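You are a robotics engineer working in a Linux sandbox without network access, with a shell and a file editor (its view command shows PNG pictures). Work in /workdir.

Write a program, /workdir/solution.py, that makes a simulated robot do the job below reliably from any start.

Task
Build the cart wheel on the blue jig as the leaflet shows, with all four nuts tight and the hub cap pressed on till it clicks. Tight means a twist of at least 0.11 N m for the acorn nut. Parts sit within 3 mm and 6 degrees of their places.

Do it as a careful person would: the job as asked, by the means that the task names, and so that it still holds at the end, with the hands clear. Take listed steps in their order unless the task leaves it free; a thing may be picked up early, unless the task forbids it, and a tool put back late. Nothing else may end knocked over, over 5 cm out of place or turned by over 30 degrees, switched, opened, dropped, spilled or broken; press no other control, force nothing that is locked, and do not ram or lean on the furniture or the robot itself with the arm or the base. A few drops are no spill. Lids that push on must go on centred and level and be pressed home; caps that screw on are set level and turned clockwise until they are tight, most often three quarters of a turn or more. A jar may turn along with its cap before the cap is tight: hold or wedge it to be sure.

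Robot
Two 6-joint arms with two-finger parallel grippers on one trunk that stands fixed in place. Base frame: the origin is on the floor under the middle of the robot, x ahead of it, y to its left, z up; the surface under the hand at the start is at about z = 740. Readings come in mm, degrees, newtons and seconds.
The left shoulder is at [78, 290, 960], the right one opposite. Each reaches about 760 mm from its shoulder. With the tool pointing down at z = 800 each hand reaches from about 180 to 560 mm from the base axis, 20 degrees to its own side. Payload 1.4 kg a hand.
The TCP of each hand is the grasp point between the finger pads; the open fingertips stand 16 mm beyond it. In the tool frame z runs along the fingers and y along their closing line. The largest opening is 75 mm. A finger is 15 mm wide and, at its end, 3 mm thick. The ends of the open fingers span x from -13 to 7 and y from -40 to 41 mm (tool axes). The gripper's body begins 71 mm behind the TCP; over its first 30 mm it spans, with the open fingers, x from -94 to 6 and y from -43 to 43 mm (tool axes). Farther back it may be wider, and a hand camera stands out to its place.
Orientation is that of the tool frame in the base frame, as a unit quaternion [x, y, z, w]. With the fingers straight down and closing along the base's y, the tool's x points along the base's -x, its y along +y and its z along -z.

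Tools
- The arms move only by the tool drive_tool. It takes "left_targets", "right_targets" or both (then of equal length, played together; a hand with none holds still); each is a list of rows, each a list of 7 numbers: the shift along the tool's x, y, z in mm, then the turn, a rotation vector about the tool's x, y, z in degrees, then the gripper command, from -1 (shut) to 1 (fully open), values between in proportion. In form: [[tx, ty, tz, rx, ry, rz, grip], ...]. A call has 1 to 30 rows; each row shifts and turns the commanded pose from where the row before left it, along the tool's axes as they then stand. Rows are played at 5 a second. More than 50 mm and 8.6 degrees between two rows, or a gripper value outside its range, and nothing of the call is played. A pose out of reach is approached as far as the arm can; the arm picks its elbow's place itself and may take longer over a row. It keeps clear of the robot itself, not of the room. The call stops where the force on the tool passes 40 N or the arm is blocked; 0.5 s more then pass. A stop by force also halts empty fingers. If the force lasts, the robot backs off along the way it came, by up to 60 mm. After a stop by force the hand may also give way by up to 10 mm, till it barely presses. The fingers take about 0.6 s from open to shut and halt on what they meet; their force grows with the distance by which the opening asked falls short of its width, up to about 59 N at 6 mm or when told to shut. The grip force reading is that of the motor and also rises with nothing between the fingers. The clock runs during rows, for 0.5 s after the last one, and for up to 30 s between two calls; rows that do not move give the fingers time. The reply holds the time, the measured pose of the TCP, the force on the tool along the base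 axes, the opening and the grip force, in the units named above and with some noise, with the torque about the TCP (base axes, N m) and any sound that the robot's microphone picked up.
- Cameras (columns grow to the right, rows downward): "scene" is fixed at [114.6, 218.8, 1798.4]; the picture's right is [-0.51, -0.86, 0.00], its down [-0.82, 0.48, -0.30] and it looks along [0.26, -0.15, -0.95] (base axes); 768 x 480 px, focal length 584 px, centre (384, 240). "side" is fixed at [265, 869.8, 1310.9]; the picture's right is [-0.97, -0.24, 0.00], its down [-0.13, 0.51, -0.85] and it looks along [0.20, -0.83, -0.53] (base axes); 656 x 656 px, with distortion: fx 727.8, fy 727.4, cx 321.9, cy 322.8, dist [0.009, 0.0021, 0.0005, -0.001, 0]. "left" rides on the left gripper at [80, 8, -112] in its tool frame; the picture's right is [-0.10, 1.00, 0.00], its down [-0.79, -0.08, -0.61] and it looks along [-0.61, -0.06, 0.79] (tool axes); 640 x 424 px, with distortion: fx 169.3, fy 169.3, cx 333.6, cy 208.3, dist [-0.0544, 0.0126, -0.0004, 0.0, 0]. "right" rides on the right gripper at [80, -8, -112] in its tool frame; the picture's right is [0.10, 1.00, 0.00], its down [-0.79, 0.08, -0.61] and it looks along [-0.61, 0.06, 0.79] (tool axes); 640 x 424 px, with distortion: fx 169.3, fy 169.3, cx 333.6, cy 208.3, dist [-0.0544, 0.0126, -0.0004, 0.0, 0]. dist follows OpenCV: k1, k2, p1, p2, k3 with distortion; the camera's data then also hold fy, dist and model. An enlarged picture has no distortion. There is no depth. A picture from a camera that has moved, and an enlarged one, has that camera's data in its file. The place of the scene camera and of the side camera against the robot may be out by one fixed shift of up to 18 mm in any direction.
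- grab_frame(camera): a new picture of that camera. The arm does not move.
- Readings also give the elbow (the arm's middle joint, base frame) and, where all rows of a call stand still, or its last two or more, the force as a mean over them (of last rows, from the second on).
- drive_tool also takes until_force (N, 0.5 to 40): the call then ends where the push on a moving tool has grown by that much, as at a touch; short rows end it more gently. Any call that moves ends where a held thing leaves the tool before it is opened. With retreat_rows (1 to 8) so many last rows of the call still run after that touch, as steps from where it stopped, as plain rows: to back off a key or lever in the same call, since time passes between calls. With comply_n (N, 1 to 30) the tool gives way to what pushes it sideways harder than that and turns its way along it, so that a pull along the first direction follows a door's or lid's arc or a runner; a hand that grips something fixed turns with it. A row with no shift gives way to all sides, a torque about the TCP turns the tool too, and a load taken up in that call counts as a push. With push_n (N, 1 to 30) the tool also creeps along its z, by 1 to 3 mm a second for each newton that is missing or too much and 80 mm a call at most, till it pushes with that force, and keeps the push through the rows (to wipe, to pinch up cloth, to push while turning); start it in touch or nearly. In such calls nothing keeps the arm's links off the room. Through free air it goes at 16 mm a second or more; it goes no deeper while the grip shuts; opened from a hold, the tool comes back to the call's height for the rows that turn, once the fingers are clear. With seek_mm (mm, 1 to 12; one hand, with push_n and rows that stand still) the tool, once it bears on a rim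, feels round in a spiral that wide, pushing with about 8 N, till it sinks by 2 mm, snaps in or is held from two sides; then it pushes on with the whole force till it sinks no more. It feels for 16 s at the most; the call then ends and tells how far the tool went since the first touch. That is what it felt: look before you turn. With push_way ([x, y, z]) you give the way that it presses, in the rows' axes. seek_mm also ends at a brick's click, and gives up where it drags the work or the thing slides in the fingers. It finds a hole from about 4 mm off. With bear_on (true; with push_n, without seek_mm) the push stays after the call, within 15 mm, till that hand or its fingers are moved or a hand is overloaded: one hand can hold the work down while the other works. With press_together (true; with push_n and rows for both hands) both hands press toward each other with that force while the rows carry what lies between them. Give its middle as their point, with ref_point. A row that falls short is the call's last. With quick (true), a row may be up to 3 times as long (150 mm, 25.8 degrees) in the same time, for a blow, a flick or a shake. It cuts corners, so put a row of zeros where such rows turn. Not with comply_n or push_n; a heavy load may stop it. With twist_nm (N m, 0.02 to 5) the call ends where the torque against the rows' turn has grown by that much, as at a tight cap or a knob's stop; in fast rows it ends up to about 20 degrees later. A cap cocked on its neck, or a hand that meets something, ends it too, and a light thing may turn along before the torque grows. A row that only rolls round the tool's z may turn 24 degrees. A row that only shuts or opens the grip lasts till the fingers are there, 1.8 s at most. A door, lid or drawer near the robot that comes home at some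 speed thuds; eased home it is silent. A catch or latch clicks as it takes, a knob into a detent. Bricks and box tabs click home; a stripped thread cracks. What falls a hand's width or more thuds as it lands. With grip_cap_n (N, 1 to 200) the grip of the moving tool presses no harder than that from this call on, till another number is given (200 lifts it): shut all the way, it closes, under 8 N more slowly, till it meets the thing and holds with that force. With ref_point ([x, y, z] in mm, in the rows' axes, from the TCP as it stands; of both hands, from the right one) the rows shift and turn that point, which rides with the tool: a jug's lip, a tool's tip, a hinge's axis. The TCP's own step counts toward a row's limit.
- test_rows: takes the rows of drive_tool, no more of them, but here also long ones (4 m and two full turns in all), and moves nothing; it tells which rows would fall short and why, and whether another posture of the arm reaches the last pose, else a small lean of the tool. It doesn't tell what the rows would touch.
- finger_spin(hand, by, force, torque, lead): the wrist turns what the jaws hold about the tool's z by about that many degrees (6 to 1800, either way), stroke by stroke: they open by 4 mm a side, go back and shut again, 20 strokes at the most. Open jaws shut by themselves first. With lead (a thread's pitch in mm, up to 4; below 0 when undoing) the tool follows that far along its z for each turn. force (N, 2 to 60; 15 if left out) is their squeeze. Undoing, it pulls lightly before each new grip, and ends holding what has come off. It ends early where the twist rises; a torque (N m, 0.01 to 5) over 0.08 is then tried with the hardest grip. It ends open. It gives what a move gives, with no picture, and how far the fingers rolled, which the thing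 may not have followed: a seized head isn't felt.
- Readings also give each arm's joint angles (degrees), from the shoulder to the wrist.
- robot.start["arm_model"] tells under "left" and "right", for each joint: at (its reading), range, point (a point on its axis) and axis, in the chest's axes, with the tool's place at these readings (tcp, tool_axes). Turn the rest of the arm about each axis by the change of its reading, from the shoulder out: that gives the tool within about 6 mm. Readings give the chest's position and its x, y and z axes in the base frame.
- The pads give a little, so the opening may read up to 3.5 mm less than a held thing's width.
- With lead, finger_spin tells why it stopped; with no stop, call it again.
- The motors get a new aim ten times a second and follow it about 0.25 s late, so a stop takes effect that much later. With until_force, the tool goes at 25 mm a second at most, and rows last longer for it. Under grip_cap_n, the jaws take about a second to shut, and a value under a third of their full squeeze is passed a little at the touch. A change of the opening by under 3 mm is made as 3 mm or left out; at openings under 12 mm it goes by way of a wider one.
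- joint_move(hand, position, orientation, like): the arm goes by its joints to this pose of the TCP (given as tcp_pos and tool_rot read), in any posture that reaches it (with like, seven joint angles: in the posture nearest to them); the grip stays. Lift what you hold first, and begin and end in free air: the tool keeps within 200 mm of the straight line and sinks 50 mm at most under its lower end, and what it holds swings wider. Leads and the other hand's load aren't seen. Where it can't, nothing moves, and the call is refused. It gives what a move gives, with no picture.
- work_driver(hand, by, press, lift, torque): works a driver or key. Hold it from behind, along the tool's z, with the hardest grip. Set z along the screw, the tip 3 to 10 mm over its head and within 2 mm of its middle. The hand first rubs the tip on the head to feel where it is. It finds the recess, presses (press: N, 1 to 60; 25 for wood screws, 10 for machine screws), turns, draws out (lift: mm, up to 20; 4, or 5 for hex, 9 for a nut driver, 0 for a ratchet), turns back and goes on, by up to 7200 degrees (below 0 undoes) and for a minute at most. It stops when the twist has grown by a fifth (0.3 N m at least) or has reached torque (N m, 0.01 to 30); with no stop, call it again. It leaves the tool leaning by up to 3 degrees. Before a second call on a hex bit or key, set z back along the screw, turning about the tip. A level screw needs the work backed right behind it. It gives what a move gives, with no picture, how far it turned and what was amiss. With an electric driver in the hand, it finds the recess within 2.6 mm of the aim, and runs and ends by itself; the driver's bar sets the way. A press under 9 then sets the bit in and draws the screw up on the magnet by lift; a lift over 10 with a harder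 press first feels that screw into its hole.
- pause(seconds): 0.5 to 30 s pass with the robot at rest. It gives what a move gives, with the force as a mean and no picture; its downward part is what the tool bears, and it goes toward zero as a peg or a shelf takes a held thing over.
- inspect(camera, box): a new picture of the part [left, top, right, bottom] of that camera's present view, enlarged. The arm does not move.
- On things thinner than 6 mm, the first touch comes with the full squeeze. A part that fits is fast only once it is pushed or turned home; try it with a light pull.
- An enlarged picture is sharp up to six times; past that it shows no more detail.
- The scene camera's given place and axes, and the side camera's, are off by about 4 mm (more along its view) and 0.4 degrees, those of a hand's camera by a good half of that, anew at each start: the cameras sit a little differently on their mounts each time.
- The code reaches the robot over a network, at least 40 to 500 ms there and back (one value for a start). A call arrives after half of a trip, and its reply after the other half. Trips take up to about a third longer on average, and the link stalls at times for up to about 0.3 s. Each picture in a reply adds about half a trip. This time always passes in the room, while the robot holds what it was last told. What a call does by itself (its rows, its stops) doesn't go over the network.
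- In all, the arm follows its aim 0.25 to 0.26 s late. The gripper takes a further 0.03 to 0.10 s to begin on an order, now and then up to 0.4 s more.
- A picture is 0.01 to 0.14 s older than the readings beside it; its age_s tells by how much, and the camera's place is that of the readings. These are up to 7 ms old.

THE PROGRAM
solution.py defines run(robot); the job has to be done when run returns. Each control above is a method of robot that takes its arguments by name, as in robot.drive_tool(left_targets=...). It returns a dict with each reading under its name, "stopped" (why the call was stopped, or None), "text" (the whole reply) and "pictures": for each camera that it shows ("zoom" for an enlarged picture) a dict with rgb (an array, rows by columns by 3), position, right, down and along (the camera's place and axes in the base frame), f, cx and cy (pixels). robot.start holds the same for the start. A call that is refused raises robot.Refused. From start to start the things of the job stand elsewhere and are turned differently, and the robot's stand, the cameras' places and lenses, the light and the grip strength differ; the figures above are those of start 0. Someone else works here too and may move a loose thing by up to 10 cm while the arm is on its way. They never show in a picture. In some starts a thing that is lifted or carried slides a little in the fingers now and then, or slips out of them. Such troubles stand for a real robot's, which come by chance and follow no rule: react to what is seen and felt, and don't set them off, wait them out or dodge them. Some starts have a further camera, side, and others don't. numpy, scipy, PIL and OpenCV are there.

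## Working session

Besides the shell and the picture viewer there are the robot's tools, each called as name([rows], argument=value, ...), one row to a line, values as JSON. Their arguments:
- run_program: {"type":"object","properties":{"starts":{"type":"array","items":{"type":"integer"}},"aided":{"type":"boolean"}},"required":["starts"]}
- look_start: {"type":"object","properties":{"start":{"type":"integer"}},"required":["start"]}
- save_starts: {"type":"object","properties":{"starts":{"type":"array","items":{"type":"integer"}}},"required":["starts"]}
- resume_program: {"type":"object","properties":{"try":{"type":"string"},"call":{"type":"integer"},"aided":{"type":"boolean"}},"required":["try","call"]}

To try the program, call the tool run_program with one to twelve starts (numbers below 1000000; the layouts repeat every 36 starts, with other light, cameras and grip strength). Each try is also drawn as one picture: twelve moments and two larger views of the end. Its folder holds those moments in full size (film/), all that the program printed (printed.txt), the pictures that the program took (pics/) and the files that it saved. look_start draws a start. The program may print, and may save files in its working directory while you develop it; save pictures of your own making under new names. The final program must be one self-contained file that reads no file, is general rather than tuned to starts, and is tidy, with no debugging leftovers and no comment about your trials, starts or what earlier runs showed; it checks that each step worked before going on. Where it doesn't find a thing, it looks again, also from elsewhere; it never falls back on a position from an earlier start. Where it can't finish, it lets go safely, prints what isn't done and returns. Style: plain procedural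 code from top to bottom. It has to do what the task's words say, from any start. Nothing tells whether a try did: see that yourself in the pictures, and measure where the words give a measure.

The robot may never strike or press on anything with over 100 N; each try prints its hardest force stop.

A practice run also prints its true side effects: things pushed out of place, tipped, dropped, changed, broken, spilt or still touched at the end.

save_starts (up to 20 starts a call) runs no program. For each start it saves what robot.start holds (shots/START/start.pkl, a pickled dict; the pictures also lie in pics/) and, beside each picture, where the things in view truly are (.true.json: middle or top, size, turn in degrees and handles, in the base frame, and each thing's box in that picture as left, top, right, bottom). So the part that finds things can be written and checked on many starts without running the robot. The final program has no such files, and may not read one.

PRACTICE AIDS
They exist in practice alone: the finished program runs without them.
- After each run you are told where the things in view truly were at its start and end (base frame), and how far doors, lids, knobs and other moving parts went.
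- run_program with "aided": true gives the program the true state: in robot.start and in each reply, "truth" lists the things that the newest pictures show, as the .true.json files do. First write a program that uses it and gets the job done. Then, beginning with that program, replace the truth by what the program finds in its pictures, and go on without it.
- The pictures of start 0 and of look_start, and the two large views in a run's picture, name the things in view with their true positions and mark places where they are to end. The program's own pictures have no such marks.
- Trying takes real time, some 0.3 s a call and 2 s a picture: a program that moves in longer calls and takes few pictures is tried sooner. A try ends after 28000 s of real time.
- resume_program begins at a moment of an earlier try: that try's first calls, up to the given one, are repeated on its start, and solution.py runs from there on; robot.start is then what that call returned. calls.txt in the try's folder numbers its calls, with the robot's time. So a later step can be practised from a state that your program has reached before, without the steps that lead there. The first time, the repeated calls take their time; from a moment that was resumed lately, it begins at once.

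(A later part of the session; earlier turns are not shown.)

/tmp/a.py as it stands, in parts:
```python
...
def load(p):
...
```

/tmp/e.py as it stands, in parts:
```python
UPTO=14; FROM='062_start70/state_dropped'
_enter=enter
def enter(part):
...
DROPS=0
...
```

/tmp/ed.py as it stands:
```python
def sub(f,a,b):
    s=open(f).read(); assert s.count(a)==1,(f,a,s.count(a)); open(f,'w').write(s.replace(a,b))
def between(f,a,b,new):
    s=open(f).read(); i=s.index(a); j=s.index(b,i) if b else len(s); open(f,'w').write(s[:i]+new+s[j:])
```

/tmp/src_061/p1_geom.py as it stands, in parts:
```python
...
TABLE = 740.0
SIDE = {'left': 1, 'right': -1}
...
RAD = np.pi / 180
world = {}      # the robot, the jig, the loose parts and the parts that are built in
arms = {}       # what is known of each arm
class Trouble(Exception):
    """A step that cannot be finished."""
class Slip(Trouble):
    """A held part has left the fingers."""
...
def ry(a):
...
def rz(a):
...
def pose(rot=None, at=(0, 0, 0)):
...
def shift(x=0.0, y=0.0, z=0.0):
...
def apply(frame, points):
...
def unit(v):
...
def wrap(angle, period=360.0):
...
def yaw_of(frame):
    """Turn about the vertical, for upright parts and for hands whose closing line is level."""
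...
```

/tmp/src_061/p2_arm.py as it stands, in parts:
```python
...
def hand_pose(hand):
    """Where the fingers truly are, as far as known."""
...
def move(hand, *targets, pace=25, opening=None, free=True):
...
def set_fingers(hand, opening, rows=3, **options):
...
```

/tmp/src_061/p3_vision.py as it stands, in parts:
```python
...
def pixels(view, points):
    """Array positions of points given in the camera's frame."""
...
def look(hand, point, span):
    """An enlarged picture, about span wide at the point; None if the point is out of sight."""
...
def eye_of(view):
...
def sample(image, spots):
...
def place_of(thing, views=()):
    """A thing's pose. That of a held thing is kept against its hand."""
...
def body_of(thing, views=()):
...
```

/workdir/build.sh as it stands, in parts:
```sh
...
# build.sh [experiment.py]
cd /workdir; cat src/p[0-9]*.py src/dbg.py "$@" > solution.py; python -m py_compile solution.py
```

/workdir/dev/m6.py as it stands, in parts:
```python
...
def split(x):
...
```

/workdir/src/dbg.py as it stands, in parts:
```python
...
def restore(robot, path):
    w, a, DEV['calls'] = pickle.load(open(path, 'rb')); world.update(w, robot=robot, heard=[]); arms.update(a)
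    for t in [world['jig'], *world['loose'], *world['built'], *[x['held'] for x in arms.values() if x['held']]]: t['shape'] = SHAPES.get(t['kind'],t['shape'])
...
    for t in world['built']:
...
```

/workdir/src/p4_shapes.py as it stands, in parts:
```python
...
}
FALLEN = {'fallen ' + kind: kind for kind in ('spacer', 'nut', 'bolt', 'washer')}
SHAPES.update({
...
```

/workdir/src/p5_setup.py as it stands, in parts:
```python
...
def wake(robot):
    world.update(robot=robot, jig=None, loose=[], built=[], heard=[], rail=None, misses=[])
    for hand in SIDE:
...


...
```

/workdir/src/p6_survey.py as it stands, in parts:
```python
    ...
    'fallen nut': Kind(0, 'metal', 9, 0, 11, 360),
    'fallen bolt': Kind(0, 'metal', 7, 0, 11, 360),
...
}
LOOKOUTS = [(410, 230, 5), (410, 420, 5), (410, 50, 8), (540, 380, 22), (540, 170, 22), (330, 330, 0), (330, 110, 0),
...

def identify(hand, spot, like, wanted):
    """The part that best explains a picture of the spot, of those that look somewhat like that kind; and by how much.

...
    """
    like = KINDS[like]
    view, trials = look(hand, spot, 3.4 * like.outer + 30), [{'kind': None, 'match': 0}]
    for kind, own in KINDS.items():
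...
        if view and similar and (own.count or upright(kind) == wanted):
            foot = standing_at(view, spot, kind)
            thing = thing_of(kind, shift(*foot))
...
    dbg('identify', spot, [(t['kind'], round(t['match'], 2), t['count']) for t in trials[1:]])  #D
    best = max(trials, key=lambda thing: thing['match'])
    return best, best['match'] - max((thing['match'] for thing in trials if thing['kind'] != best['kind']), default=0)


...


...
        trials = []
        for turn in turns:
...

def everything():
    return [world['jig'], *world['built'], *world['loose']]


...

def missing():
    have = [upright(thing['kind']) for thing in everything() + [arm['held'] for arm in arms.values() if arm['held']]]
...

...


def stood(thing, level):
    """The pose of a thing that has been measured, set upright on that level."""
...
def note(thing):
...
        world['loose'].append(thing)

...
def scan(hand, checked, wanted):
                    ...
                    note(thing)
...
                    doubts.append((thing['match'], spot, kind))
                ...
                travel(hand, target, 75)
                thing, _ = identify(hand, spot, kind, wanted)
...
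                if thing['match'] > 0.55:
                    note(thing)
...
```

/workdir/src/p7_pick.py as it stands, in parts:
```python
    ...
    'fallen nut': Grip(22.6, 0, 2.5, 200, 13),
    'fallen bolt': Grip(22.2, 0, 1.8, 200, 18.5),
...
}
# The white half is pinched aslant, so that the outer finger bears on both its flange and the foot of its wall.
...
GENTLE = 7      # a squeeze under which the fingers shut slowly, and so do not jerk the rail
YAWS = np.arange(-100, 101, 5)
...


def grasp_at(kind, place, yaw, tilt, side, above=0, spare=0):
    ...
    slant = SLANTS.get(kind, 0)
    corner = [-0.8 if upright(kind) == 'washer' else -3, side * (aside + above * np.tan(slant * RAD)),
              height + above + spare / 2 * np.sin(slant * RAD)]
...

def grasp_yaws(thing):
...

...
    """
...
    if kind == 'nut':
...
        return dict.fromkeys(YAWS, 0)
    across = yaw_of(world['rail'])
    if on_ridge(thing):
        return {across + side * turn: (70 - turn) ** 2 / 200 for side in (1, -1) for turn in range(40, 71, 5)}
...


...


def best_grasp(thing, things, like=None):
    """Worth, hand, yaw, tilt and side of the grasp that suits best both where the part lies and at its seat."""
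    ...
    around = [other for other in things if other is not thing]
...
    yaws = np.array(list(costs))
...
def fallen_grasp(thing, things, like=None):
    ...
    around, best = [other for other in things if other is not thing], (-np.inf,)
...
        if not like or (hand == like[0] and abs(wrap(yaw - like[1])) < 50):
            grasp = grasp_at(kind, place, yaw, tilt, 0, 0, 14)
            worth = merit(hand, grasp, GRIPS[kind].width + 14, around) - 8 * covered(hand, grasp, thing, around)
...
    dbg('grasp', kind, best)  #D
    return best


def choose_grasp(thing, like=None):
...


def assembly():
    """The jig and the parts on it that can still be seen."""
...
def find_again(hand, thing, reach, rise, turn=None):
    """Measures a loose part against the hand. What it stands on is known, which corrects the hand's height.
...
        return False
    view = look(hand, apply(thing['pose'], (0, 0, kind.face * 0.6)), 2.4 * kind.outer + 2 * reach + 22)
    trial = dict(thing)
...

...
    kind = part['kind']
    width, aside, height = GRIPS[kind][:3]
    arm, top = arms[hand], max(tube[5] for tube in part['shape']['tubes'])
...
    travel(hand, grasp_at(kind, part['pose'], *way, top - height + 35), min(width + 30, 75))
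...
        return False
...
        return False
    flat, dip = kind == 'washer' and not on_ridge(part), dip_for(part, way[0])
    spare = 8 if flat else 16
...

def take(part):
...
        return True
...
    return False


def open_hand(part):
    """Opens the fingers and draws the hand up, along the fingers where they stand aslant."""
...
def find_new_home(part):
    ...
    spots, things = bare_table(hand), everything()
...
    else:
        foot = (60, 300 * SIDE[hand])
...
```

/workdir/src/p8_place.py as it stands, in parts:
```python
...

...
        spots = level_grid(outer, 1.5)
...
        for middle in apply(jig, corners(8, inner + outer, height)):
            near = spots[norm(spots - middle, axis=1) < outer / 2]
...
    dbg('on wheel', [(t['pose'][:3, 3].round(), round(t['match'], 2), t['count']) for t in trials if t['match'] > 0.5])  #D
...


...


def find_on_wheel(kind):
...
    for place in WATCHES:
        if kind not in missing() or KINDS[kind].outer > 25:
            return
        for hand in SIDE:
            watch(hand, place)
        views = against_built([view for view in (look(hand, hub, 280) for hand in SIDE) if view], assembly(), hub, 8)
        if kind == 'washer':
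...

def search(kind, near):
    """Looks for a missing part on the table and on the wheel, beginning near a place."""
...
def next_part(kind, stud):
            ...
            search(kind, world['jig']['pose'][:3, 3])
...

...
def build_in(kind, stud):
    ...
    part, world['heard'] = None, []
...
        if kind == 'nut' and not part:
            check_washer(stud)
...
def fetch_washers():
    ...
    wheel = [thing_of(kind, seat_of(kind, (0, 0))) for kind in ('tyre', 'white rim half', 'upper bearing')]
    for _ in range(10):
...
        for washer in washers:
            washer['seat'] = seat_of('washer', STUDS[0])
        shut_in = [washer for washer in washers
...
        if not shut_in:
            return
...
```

View /workdir/v/a.png

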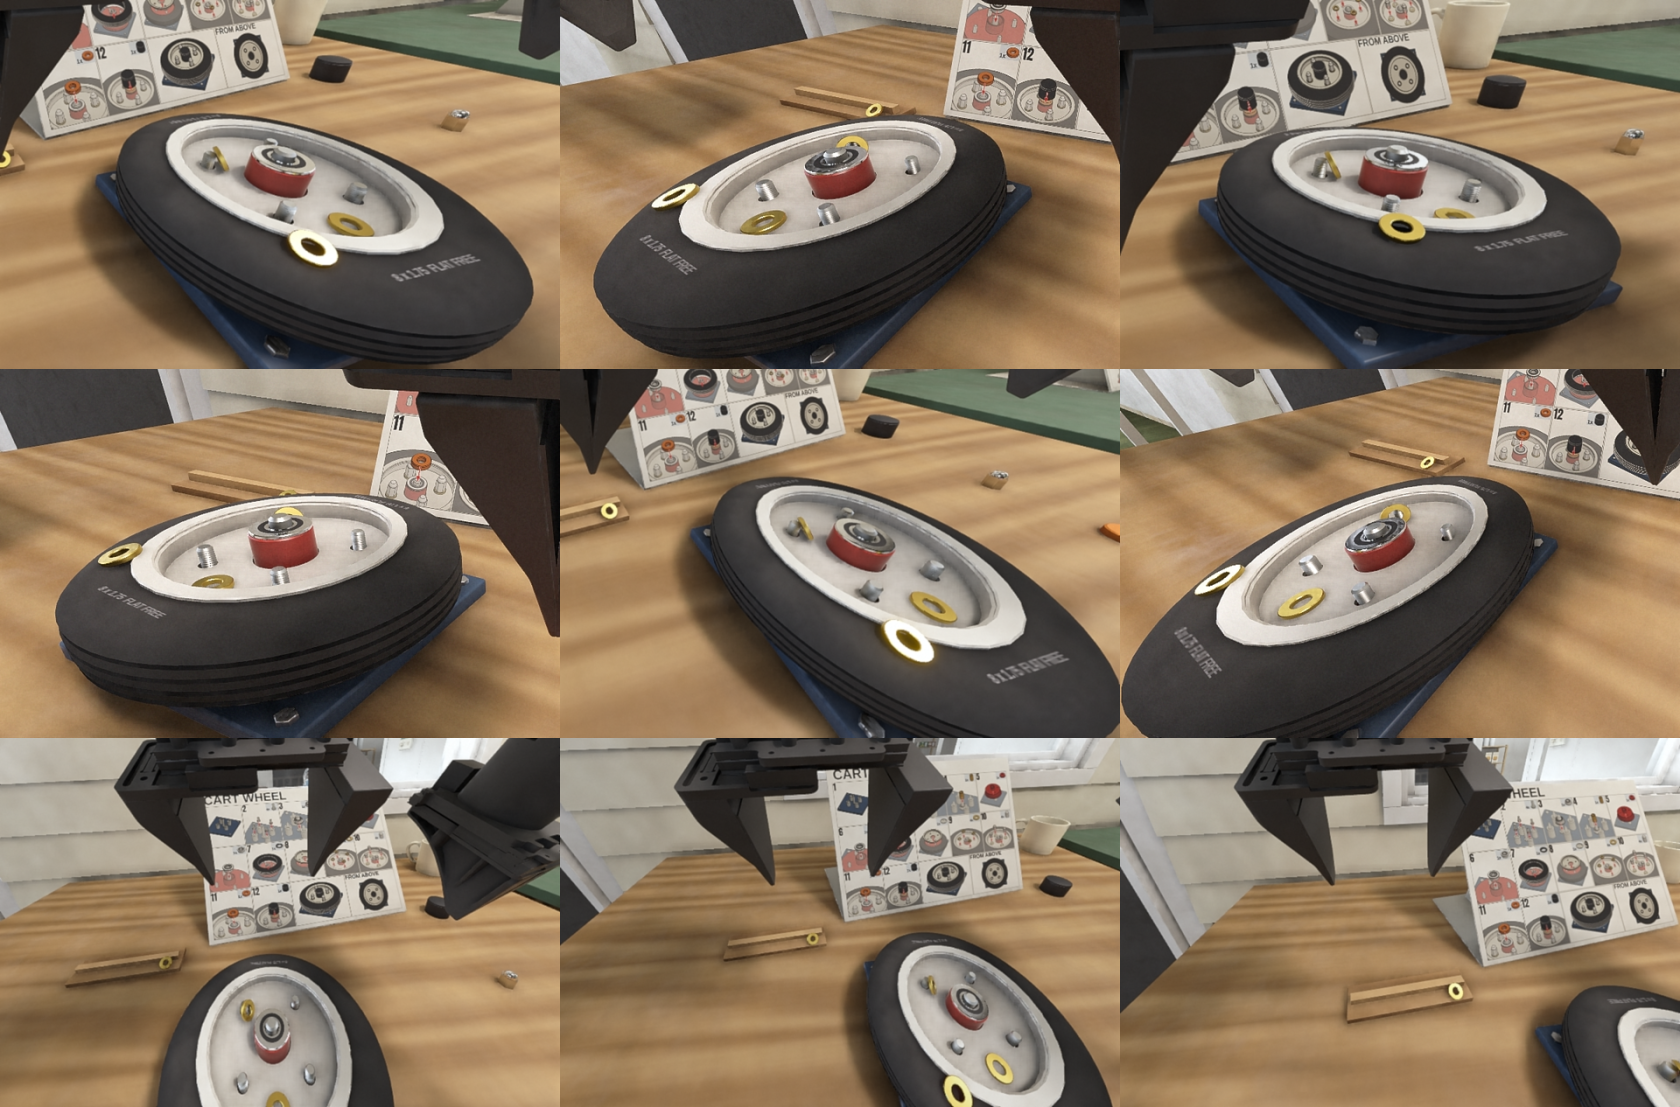

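```bash
cd /workdir && diff -rq src /tmp/src_061; cat > /tmp/p.py <<'E'
import sys; sys.path.insert(0,'/tmp')
from ed import *
f='src/p4_shapes.py'
sub(f,"for kind in ('spacer', 'nut', 'bolt')}","for kind in ('spacer', 'nut', 'bolt', 'washer')}")
f='src/p5_setup.py'
sub(f,"heard=[], rail=None)","heard=[], rail=None, misses=[])")
f='src/p6_survey.py'
sub(f,"""    'fallen bolt': Kind(0, 'metal', 7, 0, 11, 360),
""","""    'fallen bolt': Kind(0, 'metal', 7, 0, 11, 360),
    'fallen washer': Kind(0, 'yellow', 5, 0, 9, 0),
""")
between(f,"def identify(","def everything(",'''def identify(hand, spot, like, wanted):
    """The part that best explains a picture of the spot, of those that look somewhat like that kind; and by how much.

    The wanted kind may also lie on its side. A part that would be half hidden stays doubtful, and so does a washer
    that the fingers have missed more than once.
    """
    like = KINDS[like]
    view, trials = look(hand, spot, 3.4 * like.outer + 30), [{'kind': None, 'match': 0}]
    for kind, own in KINDS.items():
        similar = kind in SHAPES and own.colour == like.colour and 0.35 < own.outer / like.outer < 2.8
        if view and similar and (own.count or upright(kind) == wanted):
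            foot = standing_at(view, spot, kind)
            thing = thing_of(kind, shift(*foot))
            match = locate([view], thing, 8 + own.outer / 5, everything(), rise=8)
            whole = len(visible_edges(view, thing, [view], [])[0])
            if thing['count'] < whole / 2 or kind == 'washer' and len(misses_at(spot)) > 1:
                match = min(match, 0.45)
            trials.append({**thing, 'pose': stood(thing, foot[2]), 'match': match})
    dbg('identify', spot, [(t['kind'], round(t['match'], 2), t['count']) for t in trials[1:]])  #D
    best = max(trials, key=lambda thing: thing['match'])
    return best, best['match'] - max((thing['match'] for thing in trials if thing['kind'] != best['kind']), default=0)


def crossing(views, points):
    """Where the rays from the views' eyes through the points meet; the views' poses are shifted until they do."""
    rays = [unit(point - eye_of(view)[:3, 3]) for view, point in zip(views, points)]
    squares = [np.eye(3) - np.outer(ray, ray) for ray in rays]
    middle = np.linalg.solve(sum(squares), sum(square @ point for square, point in zip(squares, points)))
    for view, square, point in zip(views, squares, points):
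        view['pose'] = shift(*square @ (middle - point)) @ view['pose']
    return middle


def measure_stray(views, middle):
    """The washer that two views show near that middle, at whatever height and slant."""
    turns = [np.eye(3)] + [rz(yaw) @ ry(lean) for lean in range(15, 91, 15) for yaw in range(0, 360, 20)]
    washer = thing_of('washer', np.eye(4))
    for reach, step, blur in ((18, 0.9, 3.0), (3, 0.4, 2.0)):
        trials = []
        for turn in turns:
            washer['pose'] = pose(turn, middle) @ shift(z=-1.5)
            found = [best_shift([view], [washer], across_grid(view, middle, reach, step), blur=blur) for view in views]
            trials.append((sum(score for _, score in found), turn, [apply(step_by, middle) for step_by, _ in found]))
        _, turn, points = max(trials, key=lambda trial: trial[0])
        middle = crossing(views, points)
    washer['pose'] = pose(turn, middle) @ shift(z=-1.5)
    fit(views, [washer], [(washer, [3, 3, 3, 10, 10, 0]), (views[1], [1, 1, 1, 0, 0, 0])], reaches=(7, 4, 3, 3, 2, 2))
    sunk = min(clearance(apply(washer['pose'], corners(8, 16, 0.0)), everything()), 0)
    middle, axis = apply(washer['pose'], (0, 0, 1.5)) - [0, 0, sunk], washer['pose'][:3, 2]
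    lean, yaw = np.arccos(axis[2]) / RAD, np.arctan2(axis[1], axis[0]) / RAD
    dbg('STRAY', middle, lean, yaw, [round(v['match'], 2) for v in views], sunk)  #D
    if lean < 9:
        return {**washer, 'pose': shift(*middle - [0, 0, 1.5])}
    slanted = {**washer['shape'], 'frame': pose(ry(lean), (0, 0, 5)) @ shift(z=-1.5)}
    return {**washer, 'kind': 'fallen washer', 'shape': slanted, 'pose': pose(rz(yaw), middle - [0, 0, 5])}


def stray_washer(hand, spot):
    """Measures a washer that has dropped, and may lean on something, by looking down on it from two sides."""
    above, views = np.array([spot[0] - 10, spot[1], TABLE + 130]), []
    for turn in (-35, 35):
        travel(hand, within_reach(hand, above, heading(hand, above) + turn, 18), 75)
        views.append(look(hand, spot, 120))
    return measure_stray(views, spot) if all(views) else {'match': 0}


''')
sub(f,'''def stood(thing, level):''','''def misses_at(spot):
    """The yaws with which a part at about that spot could not be taken."""
    return [yaw for at, yaw in world['misses'] if norm(at[:2] - spot[:2]) < 20]


def stood(thing, level):''')
sub(f,'''    if upright(thing['kind']) in missing() and is_new(thing['pose'][:3, 3]):
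        world''','''    spot = thing['pose'][:3, 3]
    if upright(thing['kind']) in missing() and is_new(spot) and len(misses_at(spot)) < 6:
        world''')
sub(f,"elif thing['match'] > 0.38:","elif thing['match'] > 0.38 or kind == wanted == 'washer':")
sub(f,'''                thing, _ = identify(hand, spot, kind, wanted)
''','''                thing, _ = identify(hand, spot, kind, wanted)
                if kind == wanted == 'washer' and thing['match'] < 0.7:
                    thing = max(thing, stray_washer(hand, spot), key=lambda trial: trial['match'])
''')
f='src/p7_pick.py'
sub(f,"""    'fallen bolt': Grip(22.2, 0, 1.8, 200, 18.5),
""","""    'fallen bolt': Grip(22.2, 0, 1.8, 200, 18.5),
    'fallen washer': Grip(19, 0, 2, 20),
""")
sub(f,"YAWS = np.arange(-100, 101, 5)\n","YAWS = np.arange(-100, 101, 5)\nUSABLE = -45    # the least worth of a grasp that is tried\n")
sub(f,"-0.8 if kind == 'washer' else -3","-0.8 if upright(kind) == 'washer' else -3")
between(f,"def grasp_yaws(","def best_grasp(",'''def grasp_yaws(thing):
    """The yaws at which a part can be gripped, and what each costs.

    A nut is taken by its flats; a washer across the ridge that it lies on, along the rail that it lies beside, and
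    by its level diameter if it leans.
    """
    kind, own = thing['kind'], yaw_of(thing['pose'])
    if kind == 'nut':
        return {wrap(own + 30, 60) + turn: 0 for turn in (-60, 0, 60)}
    if kind == 'fallen washer':
        return {wrap(own + side + turn): abs(turn) / 5 for side in (0, 180) for turn in range(-20, 21, 10)}
    if kind in FALLEN:
        return {wrap(own + turn): 12 * (turn > 0) for turn in (0, 90, 180, 270)}
    if kind != 'washer' or world['rail'] is None:
        return dict.fromkeys(YAWS, 0)
    across = yaw_of(world['rail'])
    if on_ridge(thing):
        return {across + side * turn: (70 - turn) ** 2 / 200 for side in (1, -1) for turn in range(40, 71, 5)}
    return {yaw: by_rail(thing['pose'][:3, 3], 42) * abs(yaw - across) / 6 for yaw in YAWS}


def yaw_costs(thing):
    """The same, with more for those yaws that have failed there before."""
    missed = np.array(misses_at(thing['pose'][:3, 3]))
    return {yaw: cost + 3 * (abs(wrap(missed - yaw)) < 15).sum() for yaw, cost in grasp_yaws(thing).items()}


''')
sub(f,"costs = grasp_yaws(thing)","costs = yaw_costs(thing)")
between(f,"    for hand, turn, tilt in itertools.product(SIDE, (0, 90, 180, 270)","def assembly(",'''    for hand, (yaw, cost), tilt in itertools.product(SIDE, yaw_costs(thing).items(), range(12, 55, 6)):
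        if not like or (hand == like[0] and abs(wrap(yaw - like[1])) < 50):
            grasp = grasp_at(kind, place, yaw, tilt, 0, 0, 14)
            worth = merit(hand, grasp, GRIPS[kind].width + 14, around) - 8 * covered(hand, grasp, thing, around)
            too_steep = tilt < 45 and kind != 'fallen washer'
            best = max(best, (worth - 0.05 * tilt - max(cost, 12 * too_steep), hand, yaw, tilt, 0))
    dbg('grasp', kind, best)  #D
    return best


def choose_grasp(thing, like=None):
    return (fallen_grasp if thing['kind'] in FALLEN else best_grasp)(thing, everything(), like)


''')
sub(f,'''    kind = KINDS[thing['kind']]
    view = look(hand, apply(thing['pose'], (0, 0, kind.face * 0.6))''','''    kind, eye = KINDS[thing['kind']], (hand_pose(hand) @ arms[hand]['mount'])[:3, 3]
    if thing['kind'] == 'fallen washer' and abs(unit(apply(inv(body_of(thing)), eye))[2]) < 0.35:
        return False
    view = look(hand, apply(thing['pose'], (0, 0, kind.face * 0.6))''')
sub(f,'''What it stands on is known, which corrects the hand's height."""''','''What it stands on is known, which corrects the hand's height.
    A leaning washer that shows only its edge cannot be measured."""''')
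between(f,"def take(part):","    flat, dip =",'''def pick_up(part, hand, way):
    """Closes in on a part and lifts it; False if it is not where it was seen, or the fingers have missed it."""
    kind = part['kind']
    width, aside, height = GRIPS[kind][:3]
    arm, top = arms[hand], max(tube[5] for tube in part['shape']['tubes'])
    doubt = {'washer': 20, 'fallen washer': 8}.get(kind, 15)
    travel(hand, grasp_at(kind, part['pose'], *way, top - height + 35), min(width + 30, 75))
    if not find_again(hand, part, doubt, doubt + 1, 8 if KINDS[kind].outer > 50 else None) and kind != 'fallen washer':
        return False
    worth, _, *way = choose_grasp(part, (hand, *way))
    if worth < USABLE:
        return False
''')
sub(f,'''def open_hand(part):''','''def take(part):
    """Picks a loose part up by the best grasp; if that does not work, the miss is kept in mind."""
    spot = part['pose'][:3, 3]
    worth, hand, *way = choose_grasp(part)
    if worth > USABLE and pick_up(part, hand, way):
        return True
    world['misses'].append((spot, way[0]))
    return False


def open_hand(part):''')
sub(f,'''    if spots and part['kind'] == 'washer':
        part['pose'] = inv(grasp_at('washer', np.eye(4), 0, 36, 0))
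''','''    if spots and upright(part['kind']) == 'washer':
        part.update(thing_of('washer', inv(grasp_at('washer', np.eye(4), 0, 36, 0)), hand))
''')
f='src/p8_place.py'
between(f,"def find_on_wheel(","def search(",'''def parts_on_faces(views, kind):
    """The parts of that kind which the views show resting on a level face of what is built, best first."""
    built, jig, trials = [thing['kind'] for thing in [world['jig'], *world['built']]], world['jig']['pose'], []
    for height, inner, outer in (face for owner, cover, face in FACES if owner in built and cover not in built):
        spots = level_grid(outer, 1.5)
        off_studs = norm(spots[:, None, :2] - STUDS, axis=2).min(1) > 10
        spots = spots[off_studs & (inner < norm(spots, axis=1)) & (norm(spots, axis=1) < outer)]
        spots = apply(jig, spots + [0, 0, height])
        for middle in apply(jig, corners(8, inner + outer, height)):
            near = spots[norm(spots - middle, axis=1) < outer / 2]
            trials += [resting_near(views, name, middle, near) for name in SHAPES if upright(name) == kind]
    dbg('on wheel', [(t['pose'][:3, 3].round(), round(t['match'], 2), t['count']) for t in trials if t['match'] > 0.5])  #D
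    return sorted((thing for thing in trials if thing['match'] > 0.7 and thing['count'] > 25),
                  key=lambda thing: -thing['match'])


def yellow_on_wheel(view):
    """Places on the wheel where the view shows a washer's colour but no washer is known, best first."""
    known = [thing for thing in everything() if upright(thing['kind']) == 'washer']
    share = colour_share(tones(view['rgb']) - wood_tone(view), 'yellow') * (silhouette_mask(view, known) == 0)
    cells = level_grid(50 * CELL, CELL).reshape(101, 101, 3)
    spots = apply(world['jig']['pose'], cells + [0, 0, 53])
    score = cv2.GaussianBlur(sample(share.astype('f4'), pixels(view, apply(inv(eye_of(view)), spots))), (0, 0), 4)
    peaks = (score > 0.08) & (score == cv2.dilate(score, np.ones((13, 13)))) & (norm(cells, axis=-1) < 100)
    dbg('yellow', spots[peaks].round().tolist(), score[peaks])  #D
    return spots[peaks][np.argsort(-score[peaks])[:3]]


def find_on_wheel(kind):
    """Looks for a small part that has fallen onto what is built: for a washer by its colour, else by its edges."""
    hub = apply(world['jig']['pose'], (0, 0, 45))
    for place in WATCHES:
        if kind not in missing() or KINDS[kind].outer > 25:
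            return
        for hand in SIDE:
            watch(hand, place)
        views = against_built([view for view in (look(hand, hub, 280) for hand in SIDE) if view], assembly(), hub, 8)
        if kind == 'washer':
            for spot in [spot for view in views for spot in yellow_on_wheel(view)]:
                if kind in missing() and is_new(spot):
                    washer = stray_washer('left' if spot[1] > hub[1] else 'right', spot)
                    if washer['match'] > 0.55:
                        note(washer)
        elif views:
            for thing in parts_on_faces(views, kind):
                note(thing)


''')
sub(f,"raise Trouble(f'no {kind} was found')","raise Trouble(f'no {kind} was found that a hand can take')")
sub(f,"""    for _ in range(10):
        if kind == 'nut' and not part""","""    for _ in range(14):
        if kind == 'nut' and not part""")
between(f,"    for _ in range(7):\n        washers =","        if not shut_in:",'''    for _ in range(10):
        washers = [thing for thing in world['loose'] if upright(thing['kind']) == 'washer']
        for washer in washers:
            washer['seat'] = seat_of('washer', STUDS[0])
        shut_in = [washer for washer in washers
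                   if washer['kind'] in FALLEN or best_grasp(washer, wheel)[0] < best_grasp(washer, [])[0] - 3]
''')
f='src/dbg.py'
sub(f,"t['shape'] = SHAPES[t['kind']]\n","t['shape'] = SHAPES.get(t['kind'],t['shape'])\n")
sub(f,"world.setdefault('rail',None)","world.setdefault('rail',None); world.setdefault('misses',[])")
E
python /tmp/p.py && sed -i 's/750 if LEAFLET\[i\]\[0\]==.nut. else 550/1300 if LEAFLET[i][0]=="nut" else 1000/' dev/steps.py && ./st 14 062_start70/state_dropped
```

```text
call 650
```

resume_program(try="062_start70", call=650)

```text
start 70: the program ran to its end; ended at 1219 s after 278 calls; force stops 0; side effects: none; picture: runs/063_start70/film.png
truly, at the start (base frame, mm): red rim half middle [420.0, -176.0, 766.0], turned -79.0 degrees; white rim half middle [590.0, -210.0, 748.0], turned -90.0 degrees; ribbed cart tire middle [458.0, 270.0, 761.0], turned -100.0 degrees; flanged bearing middle [356.0, 452.0, 746.0], turned -63.0 degrees; flanged bearing middle [495.0, 468.0, 746.0], turned -17.0 degrees; brass spacer middle [630.0, 400.0, 754.0], turned -100.0 degrees; orange dust seal middle [472.0, -308.0, 744.0], turned -86.0 degrees; rim bolt middle [428.0, 121.0, 751.0], turned -81.0 degrees; yellow zinc washer middle [652.0, 314.0, 758.0], turned -87.0 degrees; rim bolt middle [404.0, 62.0, 751.0], turned -86.0 degrees; yellow zinc washer middle [655.0, 272.0, 758.0], turned -87.0 degrees; rim bolt middle [418.0, -50.0, 751.0], turned -113.0 degrees; yellow zinc washer middle [657.0, 230.0, 758.0], turned -87.0 degrees; rim bolt middle [334.0, 1.0, 751.0], turned -124.0 degrees; yellow zinc washer middle [660.0, 188.0, 758.0], turned -87.0 degrees; acorn nut middle [406.0, -302.0, 751.0], turned -23.0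 degrees
truly, at the end (base frame, mm): red rim half middle [510.0, 25.0, 778.0], turned -90.0 degrees; white rim half middle [510.0, 26.0, 793.0], turned -90.0 degrees; ribbed cart tire middle [510.0, 26.0, 776.0], turned -93.0 degrees; flanged bearing middle [510.0, 25.0, 801.0], turned -69.0 degrees; orange dust seal middle [472.0, -308.0, 744.0], turned -86.0 degrees; rim bolt middle [482.0, 54.0, 788.0], turned -30.0 degrees; yellow zinc washer middle [481.0, -4.0, 789.0], turned -30.0 degrees; rim bolt middle [538.0, 54.0, 788.0], turned -90.0 degrees; yellow zinc washer middle [537.0, 54.0, 789.0], turned -33.0 degrees; rim bolt middle [481.0, -3.0, 788.0], turned -90.0 degrees; yellow zinc washer middle [538.0, -2.0, 789.0], turned -66.0 degrees; rim bolt middle [538.0, -3.0, 788.0], turned -150.0 degrees; yellow zinc washer middle [481.0, 54.0, 789.0], turned -103.0 degrees; acorn nut middle [406.0, -302.0, 751.0], turned -23.0 degrees; acorn nut middle [461.0, -424.0, 751.0], turned 11.0 degrees; acorn nut middle [563.0, -312.0, 751.0], turned 29.0 degrees
```

```bash
cd /workdir && W=190 ./lg 063_start70 | grep -v 'sight\| line\| enter\| lead' | head -120
```

```text
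[650|0s] STEP 10 ('washer', (28.28, -28.28))
[654|819s] yellow [[460.0, 29.0, 793.0], [532.0, 42.0, 793.0], [452.0, 67.0, 793.0]] [0.38 0.09 0.18]
[654|819s] yellow [[460.0, 17.0, 793.0], [538.0, 60.0, 793.0], [452.0, 85.0, 793.0]] [0.3 0.22 0.21]
[658|828s] STRAY [460.24 23.94 790.43] 0.08 -63.28 [0.89, 0.86] 0
[662|839s] STRAY [449.59 74.24 800.47] 13.87 146.89 [0.85, 0.83] 0
[666|850s] STRAY [528.5 46.24 795.43] 60.22 -117.14 [0.85, 0.88] 0
[670|862s] STRAY [528.75 46.45 795.12] 60.25 -117.19 [0.67, 0.85] 0
[674|871s] yellow [] []
[674|871s] yellow [] []
[678|876s] yellow [] []
[678|876s] yellow [] []
[681|880s] identify [651.89 189.57 742.] [('seal', 0.28, 73), ('spacer', 0.26, 57), ('washer', 0.47, 30)]
[683|884s] identify [651.89 189.57 742.] [('seal', 0.19, 144), ('spacer', 0.19, 120), ('washer', 0.38, 60)]
[687|892s] STRAY [638.81 184.52 751.09] 30.01 179.99 [0.82, 0.78] 0
[687|892s] grasp fallen washer ((-2.878498295885759), 'left', (-33.111052913346725), 12, 0)
[689|900s] find_again fallen washer 0.71 70 [0.66 0.15 -0.08 -0.02 -0.07 0.]
[689|900s] grasp fallen washer ((-2.7755450508243946), 'left', (-33.11105854446191), 18, 0)
[691|902s] find_again fallen washer 0.77 80 [-0.36 -0.24 1.09 0.06 -0.23 -0.]
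[694|904s] find_again fallen washer 0.79 82 [0.02 0. -0.67 0.04 -0.18 0.]
[695|906s] at grasp [0.93 0.4 0.01]
[696|908s] closed 17.00 [0.4 1.4 0.43] [-2.4 2.2 4.1]
[698|910s] in hand 17.00 0.87 67 [0.19 0.08 -1.49 -0.05 -1.06 0.01] [0.1 0.2 -3.4]
[700|914s] ASIDE [388.78 149.66 740. 0. 0. -24.57] 260 -2.25 [23.54 24.48 140.62 -21.86 88.07 -2.12]
[703|922s] touch 4.08 1.93
[704|924s] touch 5 0.30
[710|932s] identify [385.81 152.79 742.] [('seal', 0.19, 83), ('spacer', 0.36, 66), ('washer', 0.92, 36)]
[710|932s] grasp washer ((-6.102856378512208), 'left', (-25), 30, 0)
[712|938s] find_again washer 0.95 55 [1.22 1.37 -1.06 -0.01 -0.08 -0.]
[712|938s] grasp washer ((-6.089896865296298), 'left', (-25), 30, 0)
[714|940s] find_again washer 0.64 58 [1.45 -0.78 -0.97 -0.16 0.04 -0.]
[717|943s] find_again washer 0.49 61 [-0.06 -0.15 1.03 -0.12 0.07 0.]
[719|945s] find_again washer 0.66 46 [-0.31 0.06 -0.57 -0.01 0.06 -0.]
[719|945s] landed [0.05 0.34 -0.35]
[719|945s] at grasp [0.05 0.34 -0.35]
[720|948s] closed 16.70 [-0.55 1.02 -0.26] [-2.4 2.4 3.1]
[722|949s] in hand 16.70 0.77 68 [-0.64 0.23 -0.91 -0.45 -1.01 -0.] [-0.9 0.7 -2.]
[750|977s] RESTS washer [-0.34 1.06 -0.4 -0.25 -0.42 1.76] 0.97
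[750|977s] CHECKPOINT 11 real 430 cpu 29
[750|977s] STEP 11 ('washer', (28.28, 28.28))
[750|977s] grasp fallen washer ((-8.041930690781566), 'right', (62.862914011262035), 42, 0)
[753|987s] find_again fallen washer 0.77 39 [-1.03 1.19 -1.54 -0.01 -0.03 -0.]
[753|987s] grasp fallen washer ((-8.053102710653997), 'right', (62.86291113478319), 42, 0)
[758|992s] find_again fallen washer 0.54 37 [-1.29 0.08 0.72 -0. -0.03 -0.]
[762|996s] find_again fallen washer 0.90 21 [0.43 -0.01 -1.29 -0. -0. 0.]
[763|997s] at grasp [-0.27 -0.68 -0.39]
[764|1000s] closed 17.30 [-0.37 -0.77 1.35] [0. 0.5 3.6]
[766|1001s] in hand 17.30 0.66 68 [-1.14 0.02 1.81 -0.01 -0.77 -0.02] [-1.2 0. -2.6]
[768|1006s] ASIDE [478.59 -145.7 740. 0. 0. 20.23] 172 -2.20 [20.05 35.61 118.67 -12.45 88.96 -0.43]
[771|1014s] touch 4 0.40
[777|1022s] identify [476.4 -152.27 742.] [('seal', 0.24, 53), ('spacer', 0.44, 70), ('washer', 0.77, 40)]
[777|1022s] grasp washer ((-6.551332268897832), 'left', (-20), 42, 0)
[779|1028s] find_again washer 0.91 69 [0.15 -2.16 -1.53 0.03 -0. -0.]
[779|1028s] grasp washer ((-6.542209652879402), 'left', (-20), 42, 0)
[782|1032s] find_again washer 0.90 72 [0.81 -0.96 0.09 -0.05 0.11 -0.]
[785|1034s] find_again washer 0.92 72 [-0.51 0.46 -0.12 0.09 0.05 -0.]
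[787|1036s] find_again washer 0.90 72 [-0.45 0.17 -0.34 0.1 0.19 -0.]
[787|1036s] landed [0.62 -0.03 0.02]
[787|1036s] at grasp [0.62 -0.03 0.02]
[788|1039s] closed 17.00 [-0.74 0.85 0.22] [-2.5 1.3 5.3]
[790|1040s] in hand 17.00 0.86 59 [-0.62 0.13 0.29 0.15 0.07 0.] [-0.3 0.3 -4.3]
[813|1065s] RESTS washer [0. 0.88 -0.87 -0.23 -0.15 1.97] 0.90
[813|1065s] CHECKPOINT 12 real 586 cpu 37
[813|1065s] STEP 12 ('washer', (-28.28, -28.28))
[813|1065s] grasp washer ((-3.4517682772624467), 'right', (20), 18, 0)
[815|1070s] find_again washer 0.87 70 [-2.51 1.34 -0.98 -0.05 0.12 -0.]
[815|1070s] grasp washer ((-3.470300305284247), 'right', (20), 18, 0)
[817|1072s] find_again washer 0.92 81 [0.51 0.64 -0.41 -0.04 0.06 0.]
[822|1077s] find_again washer 0.91 83 [-0.55 -0.23 -1.13 -0.04 0.04 0.]
[826|1081s] find_again washer 0.84 85 [0.35 0.04 0.14 -0.13 0.05 -0.]
[826|1081s] landed [0.13 -0.16 0.41]
[826|1081s] at grasp [0.13 -0.16 0.41]
[827|1084s] closed 17.00 [0.35 1.26 0.86] [-3.5 -0.8 4.4]
[829|1085s] in hand 17.00 0.91 66 [1.4 0.45 0.29 -0.02 0.13 0.] [-1.2 0.2 -2.9]
[856|1116s] RESTS washer [-1.1 -0.5 -0.09 -0.29 -0.29 0.79] 0.95
[856|1116s] CHECKPOINT 13 real 713 cpu 46
[856|1116s] STEP 13 ('washer', (-28.28, 28.28))
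[856|1116s] grasp fallen washer ((-2.1198476043709484), 'left', (-0.006668898879297558), 36, 0)
[858|1119s] find_again fallen washer 0.82 74 [0.88 0.74 0.91 -0. 0.04 -0.]
[858|1119s] grasp fallen washer ((-2.105429476516294), 'left', (-0.006669142036798803), 36, 0)
[860|1122s] find_again fallen washer 0.82 80 [0.03 0.17 0.28 0.01 -0.14 -0.]
[865|1126s] find_again fallen washer 0.85 80 [-0.31 -0.13 0.99 0.02 0.07 -0.]
[870|1132s] at grasp [0.15 0.21 0.64]
[871|1134s] closed 16.70 [0.35 0.14 1.42] [0.9 0.2 -0.1]
[873|1136s] in hand 16.70 0.37 64 [-0. 0. 0. -0. 0. 0.] [0.5 0.5 -2.7]
[875|1141s] ASIDE [386.85 150.08 740. 0. 0. -24.64] 258 -2.25 [23.63 24.21 141.09 -21.99 87.87 -2.14]
[879|1153s] touch 5.39 2.37
[885|1162s] identify [387.98 151.26 742.] [('seal', 0.15, 83), ('spacer', 0.33, 66), ('washer', 0.83, 36)]
[885|1162s] grasp washer ((-3.2841326508331035), 'left', (-20), 12, 0)
[887|1166s] find_again washer 0.96 68 [0.3 -2.02 -0.33 -0. -0.02 -0.]
[887|1166s] grasp washer ((-3.2722358410259003), 'left', (-20), 12, 0)
[889|1169s] find_again washer 0.90 78 [0.89 0.22 0.07 0.09 0.03 -0.]
[891|1170s] find_again washer 0.91 80 [-0.26 0.34 -0.52 -0.02 0.05 0.]
[894|1173s] find_again washer 0.84 82 [-0.05 -0.29 -0.29 -0.07 0.12 0.]
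[894|1173s] landed [0.27 -0.3 0.61]
[894|1173s] at grasp [0.27 -0.3 0.61]
[895|1176s] closed 17.00 [0.17 -0.19 0.62] [-1.9 0.5 4.2]
[897|1178s] in hand 17.00 0.97 68 [-0.32 0.16 -0.36 -0.09 -0.26 -0.] [-0.4 0.4 -2.8]
[925|1208s] RESTS washer [-0.35 0.78 -0.21 0.03 -0.3 1.38] 0.89
[925|1208s] CHECKPOINT 14 real 873 cpu 54
```

```bash
cd /workdir && cat > /tmp/p.py <<'E'
import sys; sys.path.insert(0,'/tmp')
from ed import *
f='src/p6_survey.py'
sub(f,'''def measure_stray(views, middle):''','''def off_known_washers(view, middle, shifts):
    """Those shifts of the middle that do not put it in line with a washer that is known."""
    ray = unit(middle - eye_of(view)[:3, 3])
    for washer in known_washers():
        shifts = shifts[norm(np.cross(middle + shifts - apply(body_of(washer), (0, 0, 1.5)), ray), axis=1) > 3]
    return shifts


def measure_stray(views, middle):''')
sub(f,'''        trials = []
        for turn in turns:
''','''        grids, trials = [off_known_washers(view, middle, across_grid(view, middle, reach, step)) for view in views], []
        for turn in turns:
''')
sub(f,"found = [best_shift([view], [washer], across_grid(view, middle, reach, step), blur=blur) for view in views]","found = [best_shift([view], [washer], shifts, blur=blur) for view, shifts in zip(views, grids)]")
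sub(f,'''def missing():''','''def known_washers():
    return [thing for thing in everything() if upright(thing['kind']) == 'washer']


def missing():''')
f='src/p8_place.py'
sub(f,'''    known = [thing for thing in everything() if upright(thing['kind']) == 'washer']
    share = colour_share(tones(view['rgb']) - wood_tone(view), 'yellow') * (silhouette_mask(view, known) == 0)
''','''    share = colour_share(tones(view['rgb']) - wood_tone(view), 'yellow') * (silhouette_mask(view, known_washers()) == 0)
''')
sub(f,"        washers = [thing for thing in world['loose'] if upright(thing['kind']) == 'washer']\n        for washer in washers:","        washers = known_washers()\n        for washer in washers:")
f='src/dbg.py'
between(f,"_enter=enter",None,'''_take=take
def take(part):
    if not _take(part): return False
    if not DROPS: return True
    rng=DEV.setdefault('rng',np.random.default_rng(int(world['jig']['pose'][0,3]*1000)+SEED))
    if upright(part['kind']) in DROPS and part['kind'] not in FALLEN and DEV.get('dropped')!=len(world['built']):
        DEV['dropped']=len(world['built']); h=part['holder']; J=world['jig']['pose']; mode=rng.choice(['lift','way','wheel','stud'],p=[.35,.2,.3,.15])
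        if mode=='lift' and part['kind']=='washer' and part['home'][2,3]<TABLE+8: mode='way'
        if mode=='lift':
            move(h,shift(*(world['rail'][:3,:3]@[rng.choice([-1,1,1])*rng.uniform(5,16),0,-5]))@hand_pose(h),pace=6)
        else:
            here=place_of(part)[:3,3]; to=unit((here-J[:3,3])*[1,1,0])
            spot={'way':J[:3,3]+to*rng.uniform(85,135),'wheel':J[:3,3]+rz(rng.uniform(0,360))@[rng.uniform(15,60),0,0],'stud':part['seat'][:3,3]+rng.normal(0,4,3)}[mode]
            spot[2]=TABLE+(88 if mode=='stud' else 105)
            travel(h,max((over(part,pose(rz(y),spot),0) for y in range(0,360,10)),key=lambda p:merit(h,p,30,assembly())))
        dbg('DROP',mode,place_of(part)[:3,3])
        set_fingers(h,GRIPS[part['kind']].width+15); raise Slip('dropped on purpose')
    return True
''')
sub('dev/steps.py',"DROPS=0\n","")
E
python /tmp/p.py; cat > st <<'E'
#!/bin/bash
# [DROPS="washer nut"] [SEED=n] st UPTO [run/state] : builds the stepwise program; prints the call to resume from
cd /workdir; (echo "UPTO=$1; FROM='$2'; DROPS=[k for k in '$DROPS'.split(',') if k]; SEED=${SEED:-0}"; cat dev/steps.py) > /tmp/e.py; ./build.sh /tmp/e.py
[ -n "$2" ] && python -c "import pickle;print('call',pickle.load(open('runs/$2.pkl','rb'))[2])"; true
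E
./st 14 061_start1028/state_13
```

```text
call 700Traceback (most recent call last):
  File "/tmp/p.py", line 31, in <module>
    between(f,"_enter=enter",None,'''_take=take
    ~~~~~~~^^^^^^^^^^^^^^^^^^^^^^^^^^^^^^^^^^^^
    def take(part):
    ^^^^^^^^^^^^^^^
    ...<15 lines>...
        return True
        ^^^^^^^^^^^
    ''')
    ^^^^
  File "/tmp/ed.py", line 4, in between
    s=open(f).read(); i=s.index(a); j=s.index(b,i) if b else len(s); open(f,'w').write(s[:i]+new+s[j:])
                        ~~~~~~~^^^
ValueError: substring not found
```

resume_program(try="061_start1028", call=700)

```text
start 1028: the program ran to its end; ended at 1036 s after 66 calls; force stops 0; side effects: none; picture: runs/064_start1028/film.png
truly, at the start (base frame, mm): red rim half middle [383.0, -204.0, 766.0], turned -86.0 degrees; white rim half middle [586.0, -218.0, 748.0], turned -86.0 degrees; ribbed cart tire middle [450.0, 279.0, 761.0], turned -88.0 degrees; flanged bearing middle [357.0, 463.0, 746.0], turned -104.0 degrees; flanged bearing middle [433.0, 423.0, 746.0], turned -18.0 degrees; brass spacer middle [613.0, 386.0, 754.0], turned -58.0 degrees; orange dust seal middle [387.0, -400.0, 744.0], turned -109.0 degrees; rim bolt middle [403.0, -12.0, 751.0], turned -106.0 degrees; yellow zinc washer middle [653.0, 254.0, 758.0], turned -110.0 degrees; rim bolt middle [389.0, 65.0, 751.0], turned -109.0 degrees; yellow zinc washer middle [639.0, 214.0, 758.0], turned -110.0 degrees; rim bolt middle [346.0, 74.0, 751.0], turned -72.0 degrees; yellow zinc washer middle [625.0, 175.0, 758.0], turned -110.0 degrees; rim bolt middle [436.0, -69.0, 751.0], turned -73.0 degrees; yellow zinc washer middle [611.0, 135.0, 758.0], turned -110.0 degrees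; acorn nut middle [452.0, -315.0, 751.0], turned 25.0 degrees
truly, at the end (base frame, mm): red rim half middle [510.0, 25.0, 778.0], turned -90.0 degrees; white rim half middle [510.0, 26.0, 793.0], turned -90.0 degrees; ribbed cart tire middle [509.0, 25.0, 776.0], turned -109.0 degrees; flanged bearing middle [510.0, 25.0, 760.0], turned -179.0 degrees; flanged bearing middle [510.0, 25.0, 801.0], turned -52.0 degrees; orange dust seal middle [387.0, -400.0, 744.0], turned -109.0 degrees; rim bolt middle [481.0, -3.0, 788.0], turned -90.0 degrees; yellow zinc washer middle [481.0, -2.0, 789.0], turned 171.0 degrees; rim bolt middle [538.0, 53.0, 788.0], turned -90.0 degrees; yellow zinc washer middle [537.0, 53.0, 789.0], turned -128.0 degrees; rim bolt middle [538.0, -4.0, 788.0], turned -91.0 degrees; yellow zinc washer middle [481.0, 54.0, 789.0], turned 168.0 degrees; rim bolt middle [481.0, 54.0, 788.0], turned -90.0 degrees; yellow zinc washer middle [538.0, -4.0, 789.0], turned -57.0 degrees; acorn nut middle [452.0, -315.0, 751.0], turned 25.0 degrees; acorn nut middle [447.0, -391.0, 751.0], turned -11.0 degrees
```

```bash
cd /workdir && W=190 ./lg | grep -v 'sight\| line\| enter\| lead' | head -60; DROPS=washer ./st 14 061_start33/state_10
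```

```text
[700|0s] STEP 13 ('washer', (-28.28, 28.28))
[700|0s] grasp washer ((-6.194177164187073), 'left', (33.35388056934505), 48, 0)
[702|928s] find_again failed 0.18
[705|932s] identify [636.78 146.95 759.] [('seal', 0.19, 79), ('spacer', 0.11, 65), ('washer', 0.23, 36)]
[707|936s] identify [636.78 146.95 759.] [('seal', 0.1, 143), ('spacer', 0.11, 116), ('washer', 0.18, 64)]
[711|944s] STRAY [641.4 140.89 753.58] 36.38 -22.47 [0.96, 0.89] 0
[711|944s] grasp fallen washer ((-2.3121636380513886), 'left', (-22.468266231076), 42, 0)
[712|952s] grasp fallen washer ((-2.3186659524628226), 'left', (-22.468266231076), 42, 0)
[720|961s] at grasp [1.1 0.84 -0.47]
[721|964s] closed 18.10 [0.89 1.32 -0.56] [-2.3 0. 0.]
[723|966s] in hand 18.10 0.77 59 [-1.75 -0.02 -0.94 -0. 0.18 0.01] [-0.1 0.9 -3.]
[725|971s] ASIDE [406.6 232.52 740. 0. 0. -11.02] 264 -2.21 [8.8 24. 142.73 -19.32 90.93 -1.48]
[728|979s] touch 5.86 3.86
[729|981s] touch 5 0.12
[735|989s] identify [403.1 232.88 742.] [('seal', 0.13, 88), ('spacer', 0.36, 70), ('washer', 0.95, 38)]
[735|989s] grasp washer ((-3.336639101418361), 'left', (-10), 18, 0)
[737|994s] find_again washer 0.83 70 [0.3 1.03 -1.51 -0.06 -0.05 -0.]
[737|994s] grasp washer ((-3.318035731388623), 'left', (-10), 18, 0)
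[739|996s] find_again washer 0.88 80 [0.67 0.05 0.54 0.02 0.02 0.]
[741|998s] find_again washer 0.90 81 [-0.34 0.37 -0.45 0.06 0.07 -0.]
[744|1001s] find_again washer 0.89 81 [-0.52 -0.41 0.16 0.06 0.22 -0.]
[744|1001s] landed [0.31 0.19 0.48]
[744|1001s] at grasp [0.31 0.19 0.48]
[745|1004s] closed 17.90 [0.34 -0.37 0.4] [-3.9 0.7 4.8]
[747|1006s] in hand 17.90 0.99 68 [0.76 -0.07 -0.51 -0.07 -0.26 0.] [-0.8 0.6 -2.6]
[764|1027s] RESTS washer [-0.3 0.73 -0.42 -0.29 -0.09 0.02] 0.97
[764|1027s] CHECKPOINT 14 real 1210 cpu 12
call 584
```

```bash
cd /workdir && cat > /tmp/p.py <<'E'
import sys; sys.path.insert(0,'/tmp')
from ed import *
f='dev/steps.py'
between(f,"_enter=enter","def run(",'''_take=take
def take(part):
    if not _take(part): return False
    if not DROPS or not world['built']: return True
    rng=DEV.setdefault('rng',np.random.default_rng(int(world['jig']['pose'][0,3]*1000)+SEED))
    if upright(part['kind']) in DROPS and part['kind'] not in FALLEN and DEV.get('dropped')!=len(world['built']):
        DEV['dropped']=len(world['built']); h=part['holder']; J=world['jig']['pose']; mode=rng.choice(['lift','way','wheel','stud'],p=[.3,.2,.3,.2])
        if mode=='lift' and part['kind']=='washer' and part['home'][2,3]<TABLE+8: mode='way'
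        if mode=='lift':
            move(h,shift(*(world['rail'][:3,:3]@[rng.choice([-1,1,1])*rng.uniform(5,20),0,-5]))@hand_pose(h),pace=6)
        else:
            here=place_of(part)[:3,3]; to=unit((here-J[:3,3])*[1,1,0])
            spot={'way':J[:3,3]+to*rng.uniform(85,135),'wheel':J[:3,3]+rz(rng.uniform(0,360))@[rng.uniform(15,60),0,0],'stud':part['seat'][:3,3]+rng.normal(0,4,3)}[mode]
            spot[2]=TABLE+(88 if mode=='stud' else 105)
            travel(h,max((over(part,pose(rz(y),spot),0) for y in range(0,360,10)),key=lambda p:merit(h,p,30,assembly())))
        dbg('DROP',mode,place_of(part)[:3,3])
        set_fingers(h,GRIPS[part['kind']].width+15); raise Slip('dropped on purpose')
    return True
''')
E
python /tmp/p.py; grep -n "DROPS" dev/steps.py | head; DROPS=washer ./st 14
```

```text
4:    if not DROPS or not world['built']: return True
6:    if upright(part['kind']) in DROPS and part['kind'] not in FALLEN and DEV.get('dropped')!=len(world['built']):
```

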